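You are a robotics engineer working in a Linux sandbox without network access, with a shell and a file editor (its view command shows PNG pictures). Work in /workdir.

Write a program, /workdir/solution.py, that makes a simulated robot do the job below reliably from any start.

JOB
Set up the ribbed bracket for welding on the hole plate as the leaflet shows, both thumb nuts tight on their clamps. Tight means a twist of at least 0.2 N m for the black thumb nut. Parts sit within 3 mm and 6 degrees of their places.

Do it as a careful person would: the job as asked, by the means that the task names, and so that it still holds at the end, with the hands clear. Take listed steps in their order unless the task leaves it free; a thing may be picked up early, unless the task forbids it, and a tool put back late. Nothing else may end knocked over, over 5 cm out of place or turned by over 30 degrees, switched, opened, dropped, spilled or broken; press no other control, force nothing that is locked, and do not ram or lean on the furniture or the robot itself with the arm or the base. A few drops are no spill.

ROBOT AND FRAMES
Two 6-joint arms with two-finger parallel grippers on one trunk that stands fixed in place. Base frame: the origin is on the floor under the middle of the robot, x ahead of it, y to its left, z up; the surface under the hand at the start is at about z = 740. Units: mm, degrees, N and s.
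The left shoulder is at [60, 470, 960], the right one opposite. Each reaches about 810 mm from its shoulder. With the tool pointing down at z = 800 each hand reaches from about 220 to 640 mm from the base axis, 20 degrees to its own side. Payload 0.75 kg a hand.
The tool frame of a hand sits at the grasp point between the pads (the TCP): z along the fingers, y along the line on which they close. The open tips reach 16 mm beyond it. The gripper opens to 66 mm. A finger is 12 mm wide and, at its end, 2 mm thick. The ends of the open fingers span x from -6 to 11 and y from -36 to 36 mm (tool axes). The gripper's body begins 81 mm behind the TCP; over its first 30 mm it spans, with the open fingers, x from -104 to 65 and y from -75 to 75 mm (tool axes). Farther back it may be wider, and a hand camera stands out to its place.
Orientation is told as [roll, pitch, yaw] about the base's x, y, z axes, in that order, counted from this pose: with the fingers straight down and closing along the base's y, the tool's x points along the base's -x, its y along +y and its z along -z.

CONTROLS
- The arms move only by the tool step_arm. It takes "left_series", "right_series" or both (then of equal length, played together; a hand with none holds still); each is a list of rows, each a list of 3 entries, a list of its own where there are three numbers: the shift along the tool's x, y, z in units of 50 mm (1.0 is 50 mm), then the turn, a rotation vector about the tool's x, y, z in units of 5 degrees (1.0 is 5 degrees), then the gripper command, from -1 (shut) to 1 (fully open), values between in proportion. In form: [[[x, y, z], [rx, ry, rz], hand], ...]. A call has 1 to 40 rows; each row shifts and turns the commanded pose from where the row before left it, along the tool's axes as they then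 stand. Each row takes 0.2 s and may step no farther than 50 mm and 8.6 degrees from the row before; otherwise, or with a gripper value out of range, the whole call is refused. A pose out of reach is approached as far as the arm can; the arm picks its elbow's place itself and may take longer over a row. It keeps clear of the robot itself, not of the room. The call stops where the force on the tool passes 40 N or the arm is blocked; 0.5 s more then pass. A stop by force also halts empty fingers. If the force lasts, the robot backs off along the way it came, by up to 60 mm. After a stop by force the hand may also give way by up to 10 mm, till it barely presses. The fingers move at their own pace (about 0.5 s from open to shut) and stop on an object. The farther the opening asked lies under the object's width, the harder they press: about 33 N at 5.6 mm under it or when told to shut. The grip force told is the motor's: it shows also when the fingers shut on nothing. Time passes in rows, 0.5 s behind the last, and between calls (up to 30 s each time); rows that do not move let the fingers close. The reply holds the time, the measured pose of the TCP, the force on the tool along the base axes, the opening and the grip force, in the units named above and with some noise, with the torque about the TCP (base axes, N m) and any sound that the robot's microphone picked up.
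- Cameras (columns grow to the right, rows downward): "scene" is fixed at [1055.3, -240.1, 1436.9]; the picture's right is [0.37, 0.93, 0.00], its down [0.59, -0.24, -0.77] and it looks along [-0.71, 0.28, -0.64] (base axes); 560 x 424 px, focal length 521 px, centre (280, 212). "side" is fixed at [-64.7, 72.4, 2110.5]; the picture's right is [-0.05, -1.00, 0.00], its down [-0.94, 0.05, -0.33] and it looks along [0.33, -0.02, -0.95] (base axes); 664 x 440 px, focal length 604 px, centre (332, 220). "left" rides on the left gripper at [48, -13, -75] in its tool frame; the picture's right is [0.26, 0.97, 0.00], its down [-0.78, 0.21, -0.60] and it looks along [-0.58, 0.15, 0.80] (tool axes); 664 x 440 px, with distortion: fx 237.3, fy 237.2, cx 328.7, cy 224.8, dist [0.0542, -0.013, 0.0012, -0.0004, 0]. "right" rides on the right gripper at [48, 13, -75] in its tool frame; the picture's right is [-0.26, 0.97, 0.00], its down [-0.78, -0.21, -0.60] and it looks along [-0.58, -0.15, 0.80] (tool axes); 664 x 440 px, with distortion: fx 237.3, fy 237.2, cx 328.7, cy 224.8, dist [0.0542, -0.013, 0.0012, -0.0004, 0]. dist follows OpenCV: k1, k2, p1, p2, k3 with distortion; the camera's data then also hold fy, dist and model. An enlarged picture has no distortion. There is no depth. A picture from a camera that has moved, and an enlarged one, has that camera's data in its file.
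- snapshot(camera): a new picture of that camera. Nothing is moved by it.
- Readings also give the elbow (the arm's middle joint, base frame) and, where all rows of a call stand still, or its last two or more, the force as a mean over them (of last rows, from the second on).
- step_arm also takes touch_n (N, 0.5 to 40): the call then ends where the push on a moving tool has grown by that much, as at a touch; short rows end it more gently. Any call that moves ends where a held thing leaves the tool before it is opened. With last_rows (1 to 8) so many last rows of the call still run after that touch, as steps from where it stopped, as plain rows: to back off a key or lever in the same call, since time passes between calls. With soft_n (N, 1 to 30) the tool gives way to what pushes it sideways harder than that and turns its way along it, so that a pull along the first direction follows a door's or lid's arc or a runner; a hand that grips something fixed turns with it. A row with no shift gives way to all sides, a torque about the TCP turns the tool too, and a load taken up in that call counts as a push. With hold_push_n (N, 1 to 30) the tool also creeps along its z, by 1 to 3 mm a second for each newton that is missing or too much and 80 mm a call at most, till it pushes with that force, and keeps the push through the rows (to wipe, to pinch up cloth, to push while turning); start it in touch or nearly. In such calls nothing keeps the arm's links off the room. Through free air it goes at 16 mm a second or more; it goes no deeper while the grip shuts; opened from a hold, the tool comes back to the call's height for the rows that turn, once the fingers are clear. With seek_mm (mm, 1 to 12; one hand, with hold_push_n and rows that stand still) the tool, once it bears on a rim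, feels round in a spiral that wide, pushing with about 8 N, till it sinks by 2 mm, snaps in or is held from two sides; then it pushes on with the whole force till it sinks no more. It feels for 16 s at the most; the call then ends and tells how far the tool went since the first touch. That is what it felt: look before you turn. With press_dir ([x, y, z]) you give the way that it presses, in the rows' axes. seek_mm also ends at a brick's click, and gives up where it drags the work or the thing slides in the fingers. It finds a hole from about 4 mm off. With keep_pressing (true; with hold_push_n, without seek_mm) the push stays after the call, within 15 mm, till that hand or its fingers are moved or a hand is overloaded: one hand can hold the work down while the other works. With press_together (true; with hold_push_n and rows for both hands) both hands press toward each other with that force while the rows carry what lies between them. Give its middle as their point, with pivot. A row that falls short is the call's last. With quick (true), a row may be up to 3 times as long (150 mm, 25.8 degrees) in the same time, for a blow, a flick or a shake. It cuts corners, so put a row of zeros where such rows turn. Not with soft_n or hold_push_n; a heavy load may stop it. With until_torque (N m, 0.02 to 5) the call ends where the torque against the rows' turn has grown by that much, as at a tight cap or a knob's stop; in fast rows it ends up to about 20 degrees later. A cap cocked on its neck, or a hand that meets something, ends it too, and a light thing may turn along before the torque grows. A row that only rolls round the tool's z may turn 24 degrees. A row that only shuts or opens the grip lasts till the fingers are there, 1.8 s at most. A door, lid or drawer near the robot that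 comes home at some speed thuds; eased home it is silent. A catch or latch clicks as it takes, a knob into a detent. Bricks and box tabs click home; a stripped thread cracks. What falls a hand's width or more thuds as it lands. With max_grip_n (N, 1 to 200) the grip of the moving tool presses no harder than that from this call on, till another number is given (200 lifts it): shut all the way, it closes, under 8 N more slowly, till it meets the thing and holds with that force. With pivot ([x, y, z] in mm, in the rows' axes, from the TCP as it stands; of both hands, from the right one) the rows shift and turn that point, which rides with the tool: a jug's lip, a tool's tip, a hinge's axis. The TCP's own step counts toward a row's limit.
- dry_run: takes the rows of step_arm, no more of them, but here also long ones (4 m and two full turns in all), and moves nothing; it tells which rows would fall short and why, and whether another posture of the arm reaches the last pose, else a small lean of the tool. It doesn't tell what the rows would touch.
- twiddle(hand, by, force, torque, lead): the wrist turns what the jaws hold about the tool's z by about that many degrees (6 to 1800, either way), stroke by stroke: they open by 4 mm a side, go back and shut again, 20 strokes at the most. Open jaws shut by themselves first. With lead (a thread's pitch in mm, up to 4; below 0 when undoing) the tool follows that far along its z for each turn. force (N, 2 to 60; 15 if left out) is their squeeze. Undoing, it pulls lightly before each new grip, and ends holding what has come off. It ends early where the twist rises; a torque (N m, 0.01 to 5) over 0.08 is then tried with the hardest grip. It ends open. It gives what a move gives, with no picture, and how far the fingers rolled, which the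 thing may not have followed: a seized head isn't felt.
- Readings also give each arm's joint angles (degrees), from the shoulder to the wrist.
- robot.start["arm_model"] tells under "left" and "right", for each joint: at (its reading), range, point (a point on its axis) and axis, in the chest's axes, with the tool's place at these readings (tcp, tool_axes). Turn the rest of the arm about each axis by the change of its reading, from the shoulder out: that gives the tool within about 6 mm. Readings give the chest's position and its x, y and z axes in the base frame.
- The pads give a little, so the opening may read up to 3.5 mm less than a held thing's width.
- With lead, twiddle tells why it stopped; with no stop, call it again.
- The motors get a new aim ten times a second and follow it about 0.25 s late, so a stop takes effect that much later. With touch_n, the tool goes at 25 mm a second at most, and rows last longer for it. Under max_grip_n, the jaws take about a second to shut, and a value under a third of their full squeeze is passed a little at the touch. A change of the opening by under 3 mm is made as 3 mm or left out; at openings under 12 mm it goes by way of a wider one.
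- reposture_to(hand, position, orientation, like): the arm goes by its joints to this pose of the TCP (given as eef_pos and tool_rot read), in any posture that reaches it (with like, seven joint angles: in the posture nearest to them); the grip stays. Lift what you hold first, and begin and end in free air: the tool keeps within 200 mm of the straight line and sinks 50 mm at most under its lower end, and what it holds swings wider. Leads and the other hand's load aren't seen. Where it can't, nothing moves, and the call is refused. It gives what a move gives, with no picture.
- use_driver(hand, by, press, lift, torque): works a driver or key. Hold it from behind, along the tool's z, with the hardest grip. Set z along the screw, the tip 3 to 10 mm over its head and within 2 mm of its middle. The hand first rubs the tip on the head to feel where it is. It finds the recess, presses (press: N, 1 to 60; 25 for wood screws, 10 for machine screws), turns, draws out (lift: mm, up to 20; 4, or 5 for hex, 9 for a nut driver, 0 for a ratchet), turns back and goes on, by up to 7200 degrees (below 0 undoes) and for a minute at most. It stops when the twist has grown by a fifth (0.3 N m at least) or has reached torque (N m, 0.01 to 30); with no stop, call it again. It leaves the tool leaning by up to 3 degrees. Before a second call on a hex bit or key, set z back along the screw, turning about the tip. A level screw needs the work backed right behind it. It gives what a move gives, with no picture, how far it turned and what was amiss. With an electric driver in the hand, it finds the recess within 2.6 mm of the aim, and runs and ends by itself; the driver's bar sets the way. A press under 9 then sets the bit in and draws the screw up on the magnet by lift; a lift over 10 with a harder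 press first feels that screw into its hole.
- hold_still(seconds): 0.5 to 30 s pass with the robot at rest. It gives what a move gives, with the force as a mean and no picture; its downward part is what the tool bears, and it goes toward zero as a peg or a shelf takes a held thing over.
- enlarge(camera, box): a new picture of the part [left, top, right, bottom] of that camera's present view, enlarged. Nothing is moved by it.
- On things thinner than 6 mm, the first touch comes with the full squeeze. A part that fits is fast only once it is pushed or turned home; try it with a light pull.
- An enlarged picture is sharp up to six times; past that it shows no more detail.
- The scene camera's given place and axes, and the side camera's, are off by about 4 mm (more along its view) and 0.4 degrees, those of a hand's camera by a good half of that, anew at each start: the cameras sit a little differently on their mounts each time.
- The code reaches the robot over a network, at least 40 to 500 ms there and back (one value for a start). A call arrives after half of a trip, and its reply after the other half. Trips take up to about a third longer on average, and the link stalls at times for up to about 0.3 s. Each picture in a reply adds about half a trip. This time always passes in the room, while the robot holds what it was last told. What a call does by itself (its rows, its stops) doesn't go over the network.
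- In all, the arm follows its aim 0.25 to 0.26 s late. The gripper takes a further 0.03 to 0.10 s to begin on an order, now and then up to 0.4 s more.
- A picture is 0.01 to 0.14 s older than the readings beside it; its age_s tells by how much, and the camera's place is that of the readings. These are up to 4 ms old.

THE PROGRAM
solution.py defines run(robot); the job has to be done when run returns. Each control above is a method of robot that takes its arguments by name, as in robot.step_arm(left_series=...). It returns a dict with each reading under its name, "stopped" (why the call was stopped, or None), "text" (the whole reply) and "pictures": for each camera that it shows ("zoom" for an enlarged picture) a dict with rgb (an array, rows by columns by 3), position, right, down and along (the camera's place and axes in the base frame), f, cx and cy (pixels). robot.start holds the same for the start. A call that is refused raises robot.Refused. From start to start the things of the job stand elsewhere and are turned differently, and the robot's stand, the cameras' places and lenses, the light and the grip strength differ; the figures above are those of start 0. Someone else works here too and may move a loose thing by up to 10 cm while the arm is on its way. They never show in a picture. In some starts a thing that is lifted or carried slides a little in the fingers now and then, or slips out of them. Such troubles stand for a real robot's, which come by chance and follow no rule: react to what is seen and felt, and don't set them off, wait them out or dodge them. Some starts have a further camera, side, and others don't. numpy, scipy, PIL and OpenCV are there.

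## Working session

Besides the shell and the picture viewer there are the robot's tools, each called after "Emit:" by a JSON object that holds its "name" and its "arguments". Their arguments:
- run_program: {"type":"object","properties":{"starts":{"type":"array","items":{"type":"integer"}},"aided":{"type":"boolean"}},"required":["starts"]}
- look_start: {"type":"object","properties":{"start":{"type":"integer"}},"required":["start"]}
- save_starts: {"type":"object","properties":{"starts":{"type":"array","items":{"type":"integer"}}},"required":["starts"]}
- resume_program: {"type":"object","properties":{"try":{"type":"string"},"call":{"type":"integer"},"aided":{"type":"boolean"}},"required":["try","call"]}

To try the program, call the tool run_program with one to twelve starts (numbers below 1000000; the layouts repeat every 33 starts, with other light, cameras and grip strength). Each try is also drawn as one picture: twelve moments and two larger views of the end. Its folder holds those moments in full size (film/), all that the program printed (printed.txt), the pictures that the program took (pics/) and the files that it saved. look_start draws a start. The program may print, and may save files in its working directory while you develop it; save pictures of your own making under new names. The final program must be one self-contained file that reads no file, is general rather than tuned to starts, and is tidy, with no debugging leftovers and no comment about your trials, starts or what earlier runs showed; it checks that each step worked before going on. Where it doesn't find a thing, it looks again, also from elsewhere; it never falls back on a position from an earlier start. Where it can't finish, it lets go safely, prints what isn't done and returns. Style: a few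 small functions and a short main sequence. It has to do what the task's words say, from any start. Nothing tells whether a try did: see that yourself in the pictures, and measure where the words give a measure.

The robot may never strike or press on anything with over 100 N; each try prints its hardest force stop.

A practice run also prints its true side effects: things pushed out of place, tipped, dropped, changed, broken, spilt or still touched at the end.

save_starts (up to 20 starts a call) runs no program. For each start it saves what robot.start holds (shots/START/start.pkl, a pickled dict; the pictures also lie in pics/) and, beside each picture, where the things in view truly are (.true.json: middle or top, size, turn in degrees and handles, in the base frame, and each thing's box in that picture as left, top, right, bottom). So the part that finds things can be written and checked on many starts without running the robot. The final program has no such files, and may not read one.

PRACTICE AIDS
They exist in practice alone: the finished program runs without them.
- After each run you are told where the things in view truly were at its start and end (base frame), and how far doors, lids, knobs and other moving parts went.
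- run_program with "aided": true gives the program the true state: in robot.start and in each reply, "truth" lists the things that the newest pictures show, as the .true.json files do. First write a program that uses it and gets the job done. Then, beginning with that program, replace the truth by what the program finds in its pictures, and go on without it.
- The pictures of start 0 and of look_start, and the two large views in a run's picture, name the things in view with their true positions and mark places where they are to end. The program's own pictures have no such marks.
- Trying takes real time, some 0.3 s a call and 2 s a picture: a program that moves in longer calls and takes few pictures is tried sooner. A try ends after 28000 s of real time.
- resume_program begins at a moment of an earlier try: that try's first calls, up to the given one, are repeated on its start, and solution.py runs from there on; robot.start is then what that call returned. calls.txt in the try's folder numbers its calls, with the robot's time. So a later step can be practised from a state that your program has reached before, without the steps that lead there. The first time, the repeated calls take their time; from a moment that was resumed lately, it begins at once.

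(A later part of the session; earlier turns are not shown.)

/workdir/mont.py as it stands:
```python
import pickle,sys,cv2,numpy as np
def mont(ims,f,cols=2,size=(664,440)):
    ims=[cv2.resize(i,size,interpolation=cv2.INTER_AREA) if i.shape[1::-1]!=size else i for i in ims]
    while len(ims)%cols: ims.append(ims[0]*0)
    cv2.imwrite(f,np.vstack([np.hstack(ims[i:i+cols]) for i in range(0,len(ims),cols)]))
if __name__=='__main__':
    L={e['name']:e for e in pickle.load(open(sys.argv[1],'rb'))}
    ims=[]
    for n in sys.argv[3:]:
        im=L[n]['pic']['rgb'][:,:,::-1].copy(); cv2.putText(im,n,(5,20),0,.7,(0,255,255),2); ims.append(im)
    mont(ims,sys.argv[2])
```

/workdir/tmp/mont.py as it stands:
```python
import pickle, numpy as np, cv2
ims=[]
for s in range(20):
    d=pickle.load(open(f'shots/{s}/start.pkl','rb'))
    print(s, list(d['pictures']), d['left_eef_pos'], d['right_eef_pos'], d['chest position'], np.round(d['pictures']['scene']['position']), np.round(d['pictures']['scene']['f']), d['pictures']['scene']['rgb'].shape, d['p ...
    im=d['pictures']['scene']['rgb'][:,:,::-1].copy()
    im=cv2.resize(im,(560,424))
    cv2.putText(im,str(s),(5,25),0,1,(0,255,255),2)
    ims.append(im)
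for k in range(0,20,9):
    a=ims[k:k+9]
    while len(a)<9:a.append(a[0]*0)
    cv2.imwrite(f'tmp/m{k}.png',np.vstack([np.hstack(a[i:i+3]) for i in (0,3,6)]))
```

Emit:
{"name": "run_program", "arguments": {"starts": [20,21,22,23,24,25,26,27,28]}}

```text
start 20: the program ran to its end; ended at 1309 s after 704 calls; force stops 1, the hardest at 40 N; side effects: none; picture: runs/029_start20/film.png
truly, at the start (base frame, mm): copper backing plate middle [384.0, -340.0, 752.0], turned -87.0 degrees; bracket foot plate middle [475.0, -340.0, 752.0], turned -90.0 degrees; bracket top plate middle [596.0, -322.0, 753.0], turned -90.0 degrees; bracket web middle [470.0, 260.0, 775.0], turned -90.0 degrees; bracket rib middle [548.0, 326.0, 770.0], turned 0.0 degrees; bracket rib middle [548.0, 282.0, 770.0], turned 0.0 degrees; bracket rib middle [548.0, 238.0, 770.0], turned 0.0 degrees; bracket rib middle [548.0, 194.0, 770.0], turned 0.0 degrees; locating pin middle [295.0, 57.0, 766.0], turned -70.0 degrees; weld boss middle [415.0, 228.0, 750.0], turned -162.0 degrees; strap clamp middle [267.0, 267.0, 747.0], turned 5.0 degrees; locating pin middle [424.0, 134.0, 766.0], turned 50.0 degrees; weld boss middle [315.0, 343.0, 750.0], turned 85.0 degrees; strap clamp middle [610.0, 49.0, 747.0], turned -117.0 degrees; black thumb nut middle [608.0, -25.0, 748.0], turned 9.0 degrees; black thumb nut middle [326.0, -174.0, 748.0], turned 26.0 degrees
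truly, at the end (base frame, mm): copper backing plate middle [490.0, -30.0, 767.0], turned 90.0 degrees; bracket foot plate middle [490.0, -30.0, 772.0], turned -90.0 degrees; bracket top plate middle [596.0, -322.0, 753.0], turned -90.0 degrees; bracket web middle [458.0, -30.0, 775.0], turned -91.0 degrees; bracket rib middle [548.0, 326.0, 770.0], turned 0.0 degrees; bracket rib middle [548.0, 282.0, 770.0], turned 0.0 degrees; bracket rib middle [548.0, 238.0, 770.0], turned 0.0 degrees; bracket rib middle [548.0, 194.0, 770.0], turned 0.0 degrees; locating pin middle [490.0, -105.0, 766.0], turned -82.0 degrees; weld boss middle [415.0, 228.0, 750.0], turned -162.0 degrees; strap clamp middle [490.0, 85.0, 775.0], turned 90.0 degrees; locating pin middle [490.0, 45.0, 766.0], turned 144.0 degrees; weld boss middle [315.0, 343.0, 750.0], turned 85.0 degrees; strap clamp middle [490.0, -146.0, 775.0], turned -90.0 degrees; black thumb nut middle [490.0, 95.0, 794.0], turned 10.0 degrees; black thumb nut middle [490.0, -155.0, 794.0], turned -79.0 degrees
Stopped, as a web could not be fitted: the web is not where it was seen. Not fitted: web, rib, rib, rib, rib, top plate, weld boss, weld boss

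start 21: the program ran to its end; ended at 1273 s after 639 calls; force stops 0; side effects: none; picture: runs/029_start21/film.png
truly, at the start (base frame, mm): copper backing plate middle [347.0, -238.0, 752.0], turned -90.0 degrees; bracket foot plate middle [425.0, -240.0, 752.0], turned -90.0 degrees; bracket top plate middle [499.0, -241.0, 753.0], turned -89.0 degrees; bracket web middle [420.0, 360.0, 775.0], turned -90.0 degrees; bracket rib middle [498.0, 426.0, 770.0], turned 0.0 degrees; bracket rib middle [498.0, 382.0, 770.0], turned 0.0 degrees; bracket rib middle [498.0, 338.0, 770.0], turned 0.0 degrees; bracket rib middle [498.0, 294.0, 770.0], turned 0.0 degrees; locating pin middle [244.0, 163.0, 766.0], turned -97.0 degrees; weld boss middle [304.0, -15.0, 750.0], turned 62.0 degrees; strap clamp middle [240.0, -172.0, 747.0], turned 121.0 degrees; locating pin middle [555.0, 390.0, 766.0], turned -67.0 degrees; weld boss middle [239.0, 202.0, 750.0], turned 167.0 degrees; strap clamp middle [555.0, -37.0, 747.0], turned -38.0 degrees; black thumb nut middle [382.0, 243.0, 748.0], turned -33.0 degrees; black thumb nut middle [573.0, 62.0, 748.0], turned 156.0 degrees
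truly, at the end (base frame, mm): copper backing plate middle [440.0, 70.0, 767.0], turned 90.0 degrees; bracket foot plate middle [440.0, 70.0, 772.0], turned -90.0 degrees; bracket top plate middle [440.0, 70.0, 827.0], turned -90.0 degrees; bracket web middle [440.0, 70.0, 799.0], turned 90.0 degrees; bracket rib middle [440.0, 118.0, 799.0], turned -180.0 degrees; bracket rib middle [440.0, 86.0, 799.0], turned -180.0 degrees; bracket rib middle [441.0, 54.0, 799.0], turned -180.0 degrees; bracket rib middle [441.0, 22.0, 799.0], turned -180.0 degrees; locating pin middle [440.0, -5.0, 766.0], turned -9.0 degrees; weld boss middle [441.0, 10.0, 834.0], turned 136.0 degrees; strap clamp middle [440.0, -46.0, 775.0], turned -90.0 degrees; locating pin middle [440.0, 145.0, 766.0], turned -57.0 degrees; weld boss middle [440.0, 129.0, 834.0], turned 78.0 degrees; strap clamp middle [440.0, 185.0, 775.0], turned 90.0 degrees; black thumb nut middle [440.0, 195.0, 794.0], turned -179.0 degrees; black thumb nut middle [440.0, -55.0, 794.0], turned 23.0 degrees

start 22: the program ran to its end; ended at 1577 s after 828 calls; force stops 1, the hardest at 40 N; side effects: none; picture: runs/029_start22/film.png
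truly, at the start (base frame, mm): copper backing plate middle [334.0, -97.0, 749.0], turned -101.0 degrees; bracket foot plate middle [475.0, -190.0, 752.0], turned -84.0 degrees; bracket top plate middle [565.0, -190.0, 753.0], turned -90.0 degrees; bracket web middle [470.0, 410.0, 775.0], turned -90.0 degrees; bracket rib middle [548.0, 476.0, 770.0], turned 0.0 degrees; bracket rib middle [548.0, 432.0, 770.0], turned 0.0 degrees; bracket rib middle [548.0, 388.0, 770.0], turned 0.0 degrees; bracket rib middle [548.0, 344.0, 770.0], turned 0.0 degrees; locating pin middle [484.0, 553.0, 766.0], turned -176.0 degrees; weld boss middle [599.0, 118.0, 750.0], turned 34.0 degrees; strap clamp middle [621.0, 7.0, 747.0], turned -127.0 degrees; locating pin middle [637.0, 199.0, 766.0], turned -98.0 degrees; weld boss middle [602.0, 239.0, 750.0], turned 150.0 degrees; strap clamp middle [289.0, 193.0, 751.0], turned 103.0 degrees; black thumb nut middle [272.0, 38.0, 748.0], turned -174.0 degrees; black thumb nut middle [330.0, 85.0, 748.0], turned 2.0 degrees
truly, at the end (base frame, mm): copper backing plate middle [490.0, 120.0, 767.0], turned -90.0 degrees; bracket foot plate middle [490.0, 120.0, 772.0], turned -90.0 degrees; bracket top plate middle [490.0, 120.0, 827.0], turned -90.0 degrees; bracket web middle [490.0, 120.0, 799.0], turned -90.0 degrees; bracket rib middle [490.0, 168.0, 799.0], turned 180.0 degrees; bracket rib middle [490.0, 136.0, 799.0], turned 180.0 degrees; bracket rib middle [490.0, 104.0, 799.0], turned 180.0 degrees; bracket rib middle [490.0, 72.0, 799.0], turned 180.0 degrees; locating pin middle [490.0, 195.0, 766.0], turned -169.0 degrees; weld boss middle [490.0, 61.0, 834.0], turned -33.0 degrees; strap clamp middle [490.0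, 5.0, 775.0], turned -90.0 degrees; locating pin middle [490.0, 45.0, 766.0], turned -114.0 degrees; weld boss middle [490.0, 179.0, 834.0], turned 149.0 degrees; strap clamp middle [490.0, 235.0, 775.0], turned 91.0 degrees; black thumb nut middle [490.0, -5.0, 794.0], turned 8.0 degrees; black thumb nut middle [490.0, 245.0, 794.0], turned -145.0 degrees

start 23: the program ran to its end; ended at 1653 s after 774 calls; force stops 0; side effects: none; picture: runs/029_start23/film.png
truly, at the start (base frame, mm): copper backing plate middle [335.0, -240.0, 752.0], turned -90.0 degrees; bracket foot plate middle [425.0, -240.0, 752.0], turned -90.0 degrees; bracket top plate middle [515.0, -240.0, 753.0], turned -90.0 degrees; bracket web middle [420.0, 360.0, 775.0], turned -90.0 degrees; bracket rib middle [498.0, 426.0, 770.0], turned 0.0 degrees; bracket rib middle [498.0, 382.0, 770.0], turned 0.0 degrees; bracket rib middle [498.0, 338.0, 770.0], turned 0.0 degrees; bracket rib middle [498.0, 294.0, 770.0], turned 0.0 degrees; locating pin middle [582.0, 314.0, 766.0], turned -110.0 degrees; weld boss middle [546.0, 68.0, 750.0], turned 81.0 degrees; strap clamp middle [251.0, 180.0, 747.0], turned 117.0 degrees; locating pin middle [415.0, 230.0, 766.0], turned -151.0 degrees; weld boss middle [553.0, 193.0, 750.0], turned 159.0 degrees; strap clamp middle [253.0, 89.0, 751.0], turned -57.0 degrees; black thumb nut middle [294.0, -8.0, 748.0], turned -92.0 degrees; black thumb nut middle [334.0, -92.0, 748.0], turned 9.0 degrees
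truly, at the end (base frame, mm): copper backing plate middle [440.0, 70.0, 767.0], turned 90.0 degrees; bracket foot plate middle [440.0, 70.0, 772.0], turned 90.0 degrees; bracket top plate middle [440.0, 70.0, 827.0], turned -90.0 degrees; bracket web middle [440.0, 70.0, 799.0], turned -90.0 degrees; bracket rib middle [440.0, 118.0, 799.0], turned -180.0 degrees; bracket rib middle [440.0, 86.0, 799.0], turned -180.0 degrees; bracket rib middle [440.0, 54.0, 799.0], turned 180.0 degrees; bracket rib middle [440.0, 22.0, 799.0], turned -180.0 degrees; locating pin middle [440.0, 145.0, 766.0], turned -108.0 degrees; weld boss middle [441.0, 11.0, 834.0], turned -9.0 degrees; strap clamp middle [440.0, 185.0, 775.0], turned 90.0 degrees; locating pin middle [440.0, -5.0, 766.0], turned 102.0 degrees; weld boss middle [440.0, 129.0, 834.0], turned 159.0 degrees; strap clamp middle [440.0, -46.0, 775.0], turned -90.0 degrees; black thumb nut middle [440.0, 195.0, 794.0], turned 118.0 degrees; black thumb nut middle [440.0, -55.0, 794.0], turned 172.0 degrees

start 24: the program ran to its end; ended at 1321 s after 631 calls; force stops 0; side effects: none; picture: runs/029_start24/film.png
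truly, at the start (base frame, mm): copper backing plate middle [335.0, -241.0, 752.0], turned -90.0 degrees; bracket foot plate middle [425.0, -240.0, 752.0], turned -90.0 degrees; bracket top plate middle [580.0, -266.0, 752.0], turned -102.0 degrees; bracket web middle [420.0, 360.0, 775.0], turned -90.0 degrees; bracket rib middle [498.0, 426.0, 770.0], turned 0.0 degrees; bracket rib middle [498.0, 382.0, 770.0], turned 0.0 degrees; bracket rib middle [498.0, 338.0, 770.0], turned 0.0 degrees; bracket rib middle [498.0, 294.0, 770.0], turned 0.0 degrees; locating pin middle [264.0, 242.0, 766.0], turned 77.0 degrees; weld boss middle [613.0, 396.0, 750.0], turned -152.0 degrees; strap clamp middle [275.0, 11.0, 747.0], turned 89.0 degrees; locating pin middle [295.0, 443.0, 766.0], turned -54.0 degrees; weld boss middle [394.0, 248.0, 750.0], turned 96.0 degrees; strap clamp middle [231.0, -20.0, 747.0], turned -93.0 degrees; black thumb nut middle [496.0, -121.0, 748.0], turned 146.0 degrees; black thumb nut middle [558.0, -117.0, 748.0], turned 115.0 degrees
truly, at the end (base frame, mm): copper backing plate middle [440.0, 70.0, 767.0], turned 90.0 degrees; bracket foot plate middle [440.0, 70.0, 772.0], turned 90.0 degrees; bracket top plate middle [441.0, 70.0, 827.0], turned -90.0 degrees; bracket web middle [441.0, 70.0, 799.0], turned -90.0 degrees; bracket rib middle [441.0, 118.0, 799.0], turned -180.0 degrees; bracket rib middle [441.0, 86.0, 799.0], turned -180.0 degrees; bracket rib middle [441.0, 54.0, 799.0], turned -180.0 degrees; bracket rib middle [441.0, 22.0, 799.0], turned 180.0 degrees; locating pin middle [440.0, -5.0, 766.0], turned -30.0 degrees; weld boss middle [441.0, 129.0, 834.0], turned -77.0 degrees; strap clamp middle [440.0,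 185.0, 775.0], turned 90.0 degrees; locating pin middle [440.0, 145.0, 766.0], turned -10.0 degrees; weld boss middle [440.0, 11.0, 834.0], turned -9.0 degrees; strap clamp middle [440.0, -46.0, 775.0], turned -89.0 degrees; black thumb nut middle [440.0, -55.0, 794.0], turned 46.0 degrees; black thumb nut middle [440.0, 195.0, 794.0], turned -31.0 degrees

start 25: the program ran to its end; ended at 1362 s after 769 calls; force stops 0; side effects: none; picture: runs/029_start25/film.png
truly, at the start (base frame, mm): copper backing plate middle [376.0, -391.0, 752.0], turned -85.0 degrees; bracket foot plate middle [469.0, -392.0, 752.0], turned -95.0 degrees; bracket top plate middle [593.0, -324.0, 751.0], turned -73.0 degrees; bracket web middle [470.0, 210.0, 775.0], turned -90.0 degrees; bracket rib middle [548.0, 276.0, 770.0], turned 0.0 degrees; bracket rib middle [548.0, 232.0, 770.0], turned 0.0 degrees; bracket rib middle [548.0, 188.0, 770.0], turned 0.0 degrees; bracket rib middle [548.0, 144.0, 770.0], turned 0.0 degrees; locating pin middle [350.0, 264.0, 766.0], turned 139.0 degrees; weld boss middle [607.0, -158.0, 750.0], turned -131.0 degrees; strap clamp middle [315.0, -203.0, 747.0], turned -146.0 degrees; locating pin middle [373.0, 336.0, 766.0], turned 97.0 degrees; weld boss middle [376.0, -120.0, 750.0], turned -171.0 degrees; strap clamp middle [271.0, 172.0, 747.0], turned -45.0 degrees; black thumb nut middle [277.0, -144.0, 748.0], turned 78.0 degrees; black thumb nut middle [330.0, -99.0, 748.0], turned -5.0 degrees
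truly, at the end (base frame, mm): copper backing plate middle [490.0, -80.0, 767.0], turned -90.0 degrees; bracket foot plate middle [490.0, -80.0, 772.0], turned 90.0 degrees; bracket top plate middle [491.0, -80.0, 827.0], turned 89.0 degrees; bracket web middle [490.0, -80.0, 799.0], turned -90.0 degrees; bracket rib middle [491.0, -32.0, 799.0], turned 0.0 degrees; bracket rib middle [490.0, -64.0, 799.0], turned 0.0 degrees; bracket rib middle [490.0, -96.0, 799.0], turned 180.0 degrees; bracket rib middle [490.0, -128.0, 799.0], turned 180.0 degrees; locating pin middle [490.0, -155.0, 766.0], turned -56.0 degrees; weld boss middle [491.0, -139.0, 834.0], turned -148.0 degrees; strap clamp middle [490.0, -196.0, 775.0], turned -90.0 degrees; locating pin middle [490.0, -5.0, 766.0], turned 157.0 degrees; weld boss middle [492.0, -21.0, 834.0], turned -102.0 degrees; strap clamp middle [490.0, 35.0, 775.0], turned 90.0 degrees; black thumb nut middle [490.0, -205.0, 794.0], turned -70.0 degrees; black thumb nut middle [490.0, 45.0, 794.0], turned -112.0 degrees

start 26: the program ran to its end; ended at 1781 s after 887 calls; force stops 1, the hardest at 40 N; side effects: none; picture: runs/029_start26/film.png
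truly, at the start (base frame, mm): copper backing plate middle [370.0, -321.0, 752.0], turned -96.0 degrees; bracket foot plate middle [475.0, -290.0, 752.0], turned -90.0 degrees; bracket top plate middle [565.0, -290.0, 753.0], turned -90.0 degrees; bracket web middle [470.0, 310.0, 775.0], turned -90.0 degrees; bracket rib middle [548.0, 376.0, 770.0], turned 0.0 degrees; bracket rib middle [548.0, 332.0, 770.0], turned 0.0 degrees; bracket rib middle [548.0, 288.0, 770.0], turned 0.0 degrees; bracket rib middle [548.0, 244.0, 770.0], turned 0.0 degrees; locating pin middle [597.0, -2.0, 766.0], turned 44.0 degrees; weld boss middle [686.0, 332.0, 750.0], turned -72.0 degrees; strap clamp middle [365.0, -163.0, 747.0], turned -173.0 degrees; locating pin middle [310.0, 221.0, 766.0], turned 132.0 degrees; weld boss middle [565.0, 185.0, 751.0], turned 179.0 degrees; strap clamp middle [286.0, -244.0, 747.0], turned 159.0 degrees; black thumb nut middle [352.0, -103.0, 748.0], turned 10.0 degrees; black thumb nut middle [292.0, -123.0, 748.0], turned -177.0 degrees
truly, at the end (base frame, mm): copper backing plate middle [490.0, 20.0, 767.0], turned 90.0 degrees; bracket foot plate middle [490.0, 20.0, 772.0], turned 90.0 degrees; bracket top plate middle [490.0, 19.0, 827.0], turned -90.0 degrees; bracket web middle [490.0, 20.0, 799.0], turned -90.0 degrees; bracket rib middle [490.0, 68.0, 799.0], turned -180.0 degrees; bracket rib middle [490.0, 36.0, 799.0], turned 0.0 degrees; bracket rib middle [490.0, 4.0, 799.0], turned 0.0 degrees; bracket rib middle [490.0, -28.0, 799.0], turned 0.0 degrees; locating pin middle [490.0, -55.0, 766.0], turned 88.0 degrees; weld boss middle [490.0, 78.0, 834.0], turned -132.0 degrees; strap clamp middle [490.0, 136.0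, 775.0], turned 90.0 degrees; locating pin middle [490.0, 95.0, 766.0], turned 11.0 degrees; weld boss middle [490.0, -40.0, 834.0], turned -51.0 degrees; strap clamp middle [490.0, -95.0, 775.0], turned -90.0 degrees; black thumb nut middle [490.0, 145.0, 794.0], turned -35.0 degrees; black thumb nut middle [490.0, -105.0, 794.0], turned 108.0 degrees

start 27: the program ran to its end; ended at 1370 s after 708 calls; force stops 0; side effects: none; picture: runs/029_start27/film.png
truly, at the start (base frame, mm): copper backing plate middle [398.0, -388.0, 752.0], turned -88.0 degrees; bracket foot plate middle [482.0, -394.0, 752.0], turned -90.0 degrees; bracket top plate middle [579.0, -405.0, 753.0], turned -90.0 degrees; bracket web middle [470.0, 210.0, 775.0], turned -90.0 degrees; bracket rib middle [548.0, 276.0, 770.0], turned 0.0 degrees; bracket rib middle [548.0, 232.0, 770.0], turned 0.0 degrees; bracket rib middle [548.0, 188.0, 770.0], turned 0.0 degrees; bracket rib middle [548.0, 144.0, 770.0], turned 0.0 degrees; locating pin middle [611.0, 72.0, 766.0], turned 17.0 degrees; weld boss middle [408.0, 114.0, 750.0], turned 19.0 degrees; strap clamp middle [312.0, -150.0, 747.0], turned 31.0 degrees; locating pin middle [411.0, -68.0, 766.0], turned 118.0 degrees; weld boss middle [276.0, 59.0, 750.0], turned 29.0 degrees; strap clamp middle [334.0, -61.0, 751.0], turned -132.0 degrees; black thumb nut middle [327.0, -206.0, 748.0], turned -174.0 degrees; black thumb nut middle [291.0, -339.0, 748.0], turned -177.0 degrees
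truly, at the end (base frame, mm): copper backing plate middle [490.0, -80.0, 767.0], turned 90.0 degrees; bracket foot plate middle [490.0, -80.0, 772.0], turned 90.0 degrees; bracket top plate middle [490.0, -81.0, 827.0], turned -91.0 degrees; bracket web middle [490.0, -80.0, 799.0], turned -90.0 degrees; bracket rib middle [491.0, -32.0, 799.0], turned 0.0 degrees; bracket rib middle [490.0, -64.0, 799.0], turned 0.0 degrees; bracket rib middle [490.0, -96.0, 799.0], turned 179.0 degrees; bracket rib middle [490.0, -128.0, 799.0], turned 180.0 degrees; locating pin middle [490.0, -5.0, 766.0], turned 8.0 degrees; weld boss middle [491.0, -22.0, 834.0], turned 109.0 degrees; strap clamp middle [490.0, -196.0, 775.0], turned -90.0 degrees; locating pin middle [490.0, -155.0, 766.0], turned -2.0 degrees; weld boss middle [490.0, -139.0, 834.0], turned 14.0 degrees; strap clamp middle [490.0, 35.0, 775.0], turned 90.0 degrees; black thumb nut middle [490.0, 45.0, 794.0], turned 4.0 degrees; black thumb nut middle [490.0, -205.0, 794.0], turned -42.0 degrees

start 28: the program ran to its end; ended at 970 s after 373 calls; force stops 0; side effects: none; picture: runs/029_start28/film.png
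truly, at the start (base frame, mm): copper backing plate middle [343.0, -194.0, 749.0], turned -83.0 degrees; bracket foot plate middle [475.0, -290.0, 752.0], turned -90.0 degrees; bracket top plate middle [623.0, -324.0, 753.0], turned -87.0 degrees; bracket web middle [470.0, 310.0, 775.0], turned -90.0 degrees; bracket rib middle [548.0, 376.0, 770.0], turned 0.0 degrees; bracket rib middle [548.0, 332.0, 770.0], turned 0.0 degrees; bracket rib middle [548.0, 288.0, 770.0], turned 0.0 degrees; bracket rib middle [548.0, 244.0, 770.0], turned 0.0 degrees; locating pin middle [403.0, 385.0, 766.0], turned 100.0 degrees; weld boss middle [507.0, 189.0, 751.0], turned -3.0 degrees; strap clamp middle [324.0, 134.0, 751.0], turned 179.0 degrees; locating pin middle [663.0, 410.0, 766.0], turned 75.0 degrees; weld boss middle [418.0, 180.0, 750.0], turned 156.0 degrees; strap clamp middle [603.0, 154.0, 747.0], turned 132.0 degrees; black thumb nut middle [341.0, -20.0, 748.0], turned 23.0 degrees; black thumb nut middle [561.0, -188.0, 748.0], turned 162.0 degrees
truly, at the end (base frame, mm): copper backing plate middle [477.0, 21.0, 786.0], turned -99.0 degrees; bracket foot plate middle [475.0, -290.0, 752.0], turned -90.0 degrees; bracket top plate middle [623.0, -324.0, 753.0], turned -87.0 degrees; bracket web middle [470.0, 310.0, 775.0], turned -90.0 degrees; bracket rib middle [548.0, 376.0, 770.0], turned 0.0 degrees; bracket rib middle [548.0, 332.0, 770.0], turned 0.0 degrees; bracket rib middle [548.0, 288.0, 770.0], turned 0.0 degrees; bracket rib middle [548.0, 244.0, 770.0], turned 0.0 degrees; locating pin middle [490.0, -55.0, 766.0], turned -6.0 degrees; weld boss middle [507.0, 189.0, 751.0], turned -3.0 degrees; strap clamp middle [324.0, 134.0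, 751.0], turned 179.0 degrees; locating pin middle [490.0, 95.0, 766.0], turned 78.0 degrees; weld boss middle [418.0, 180.0, 750.0], turned 156.0 degrees; strap clamp middle [603.0, 154.0, 747.0], turned 132.0 degrees; black thumb nut middle [341.0, -20.0, 748.0], turned 23.0 degrees; black thumb nut middle [561.0, -188.0, 748.0], turned 162.0 degrees
Stopped, as a copper plate could not be fitted: the copper plate is not where it was seen. Not fitted: copper plate, foot plate, strap clamp, strap clamp, thumb nut, thumb nut, web, rib, rib, rib, rib, top plate, weld boss, weld boss
```

```bash
cd /workdir; for s in 20 21 22 23 24 25 26 27 28; do echo "== $s"; grep -E "MISHAP|GAVE|SKIP|CAUGHT|Trace|Error|tow |end$|STOPPED|SOUND" runs/029_start$s/log.txt | cut -c1-130; done
```

```text
== 20
[495 t946 cpu89] STOPPED step_arm stopped in row 2 (left hand): the force on the tool passed its limit at 40 N (the readings are f
[544 t998 cpu94] CAUGHT the web does not go in
[544 t998 cpu94] MISHAP the web does not go in 
[547 t1003 cpu94] MISHAP the web cannot be brought to its place 
[556 t1020 cpu95] MISHAP the web is not where it was seen 
[567 t1043 cpu97] MISHAP the web is not where it was seen 
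[619 t1140 cpu107] MISHAP the web is not where it was seen 
[680 t1260 cpu124] MISHAP the web is not where it was seen 
[690 t1280 cpu127] MISHAP the web is not where it was seen 
[701 t1303 cpu129] MISHAP the web is not where it was seen 
[701 t1303 cpu129] GAVE UP a web could not be fitted: the web is not where it was seen
[704 t1309 cpu129] end
== 21
[639 t1273 cpu116] end
== 22
[285 t556 cpu87] STOPPED step_arm stopped in row 7 (left hand): the held thing left the tool; the commanded pose is now the measur
[285 t556 cpu87] MISHAP the strap clamp slipped out of the fingers 
[745 t1438 cpu118] STOPPED step_arm stopped in row 3 (right hand): the force on the tool passed its limit at 40 N (the readings ar
[774 t1487 cpu121] STOPPED step_arm stopped in row 7 (left hand): the held thing left the tool; the commanded pose is now the meas
[774 t1487 cpu121] MISHAP the weld boss slipped out of the fingers 
[828 t1577 cpu128] end
== 23
[250 t537 cpu83] CAUGHT the strap clamp does not go in
[250 t537 cpu83] MISHAP the strap clamp does not go in 
[324 t648 cpu89] CAUGHT the strap clamp does not go in
[324 t648 cpu89] MISHAP the strap clamp does not go in 
[337 t677 cpu91] MISHAP the strap clamp is not where it was seen 
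[774 t1653 cpu126] end
== 24
[631 t1320 cpu122] end
== 25
[148 t301 cpu66] STOPPED step_arm stopped in row 6 (right hand): the held thing left the tool; the commanded pose is now the measu
[148 t301 cpu66] MISHAP the copper plate slipped out of the fingers 
[672 t1227 cpu107] STOPPED step_arm stopped in row 4 (right hand): the held thing left the tool; the commanded pose is now the mea
[672 t1227 cpu107] MISHAP the top plate slipped out of the fingers 
[769 t1362 cpu118] end
== 26
[79 t165 cpu76] MISHAP no hand can take the weld boss 
[173 t367 cpu86] STOPPED step_arm stopped in row 2 (right hand): the force on the tool passed its limit at 40 N (the readings are 
[657 t1293 cpu123] MISHAP the weld boss is not where it was seen 
[670 t1320 cpu128] MISHAP the weld boss is not where it was seen 
[678 t1334 cpu131] MISHAP no hand can take the weld boss 
[736 t1469 cpu162] MISHAP the weld boss is not where it was seen 
[752 t1502 cpu169] MISHAP the weld boss is not where it was seen 
[766 t1522 cpu175] MISHAP no hand can take the weld boss 
[816 t1624 cpu201] MISHAP a weld boss is not to be found 
[887 t1781 cpu216] end
== 27
[708 t1370 cpu112] end
== 28
[76 t180 cpu75] MISHAP no hand can take the weld boss 
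[133 t337 cpu111] MISHAP a weld boss is not to be found 
[247 t622 cpu140] STOPPED step_arm stopped in row 2 (right hand): the held thing left the tool; the commanded pose is now the meas
[247 t622 cpu140] CAUGHT the copper plate slipped out of the fingers
[247 t622 cpu140] MISHAP the copper plate slipped out of the fingers 
[314 t779 cpu156] MISHAP the copper plate is not where it was seen 
[324 t804 cpu161] MISHAP the copper plate is not where it was seen 
[334 t830 cpu165] MISHAP the copper plate is not where it was seen 
[342 t844 cpu571] MISHAP no hand can take the copper plate 
[352 t896 cpu576] MISHAP the copper plate is not where it was seen 
[360 t910 cpu895] MISHAP no hand can take the copper plate 
[370 t962 cpu900] MISHAP the copper plate is not where it was seen 
[370 t962 cpu900] GAVE UP a copper plate could not be fitted: the copper plate is not where it was seen
[373 t970 cpu900] end
```

```bash
cd /workdir; ls; ls src; wc -l src/*; cat lg.sh; cat ov.py | head -50
```

```text
__pycache__
build.py
dev.py
exp
kin.py
lg.sh
mont.py
ov.py
pics
rp.py
runs
shots
solution.py
src
start0
tmp
a_geometry.py
b_things.py
c_vision.py
d_arm.py
e_cell.py
f_find.py
g_plan.py
h_job.py
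z_debug.py
   213 src/a_geometry.py
   266 src/b_things.py
   222 src/c_vision.py
   323 src/d_arm.py
   224 src/e_cell.py
   112 src/f_find.py
   197 src/g_plan.py
   476 src/h_job.py
   206 src/z_debug.py
  2239 total
#!/bin/bash
# lg.sh RUN_START FROM TO [exclude-regex]: log lines between two call numbers
awk -v a=$2 -v b=$3 '{n=substr($1,2)+0; if (n>=a && n<=b) print}' /workdir/runs/${1/_/_start}/log.txt | grep -Ev "${4:-option}" | sed -E 's/ cpu[0-9]+//; s/ +/ /g; s/\[ /[/g; s/np.float64//g; s/array//g; s/stopped in (row [0-9]+).*limit at 40 N.*/\1 40N/' | cut -c1-${W:-170}
"""ov.py RUN n n n ... -> tmp/a.png"""
import sys,cv2,glob
from mont import mont
d=glob.glob('/workdir/runs/'+sys.argv[1].replace('_','_start'))[0]
ns=[]
for a in sys.argv[2:]:
    ns+=list(range(int(a.split('-')[0]),int(a.split('-')[1])+1)) if '-' in a else [int(a)]
ims=[cv2.imread(f'{d}/ov/{n:03d}.jpg') for n in ns]
mont([i for i in ims if i is not None],'/workdir/tmp/a.png',1 if len(ims)==1 else 2 if len(ims)<=4 else 3)
```

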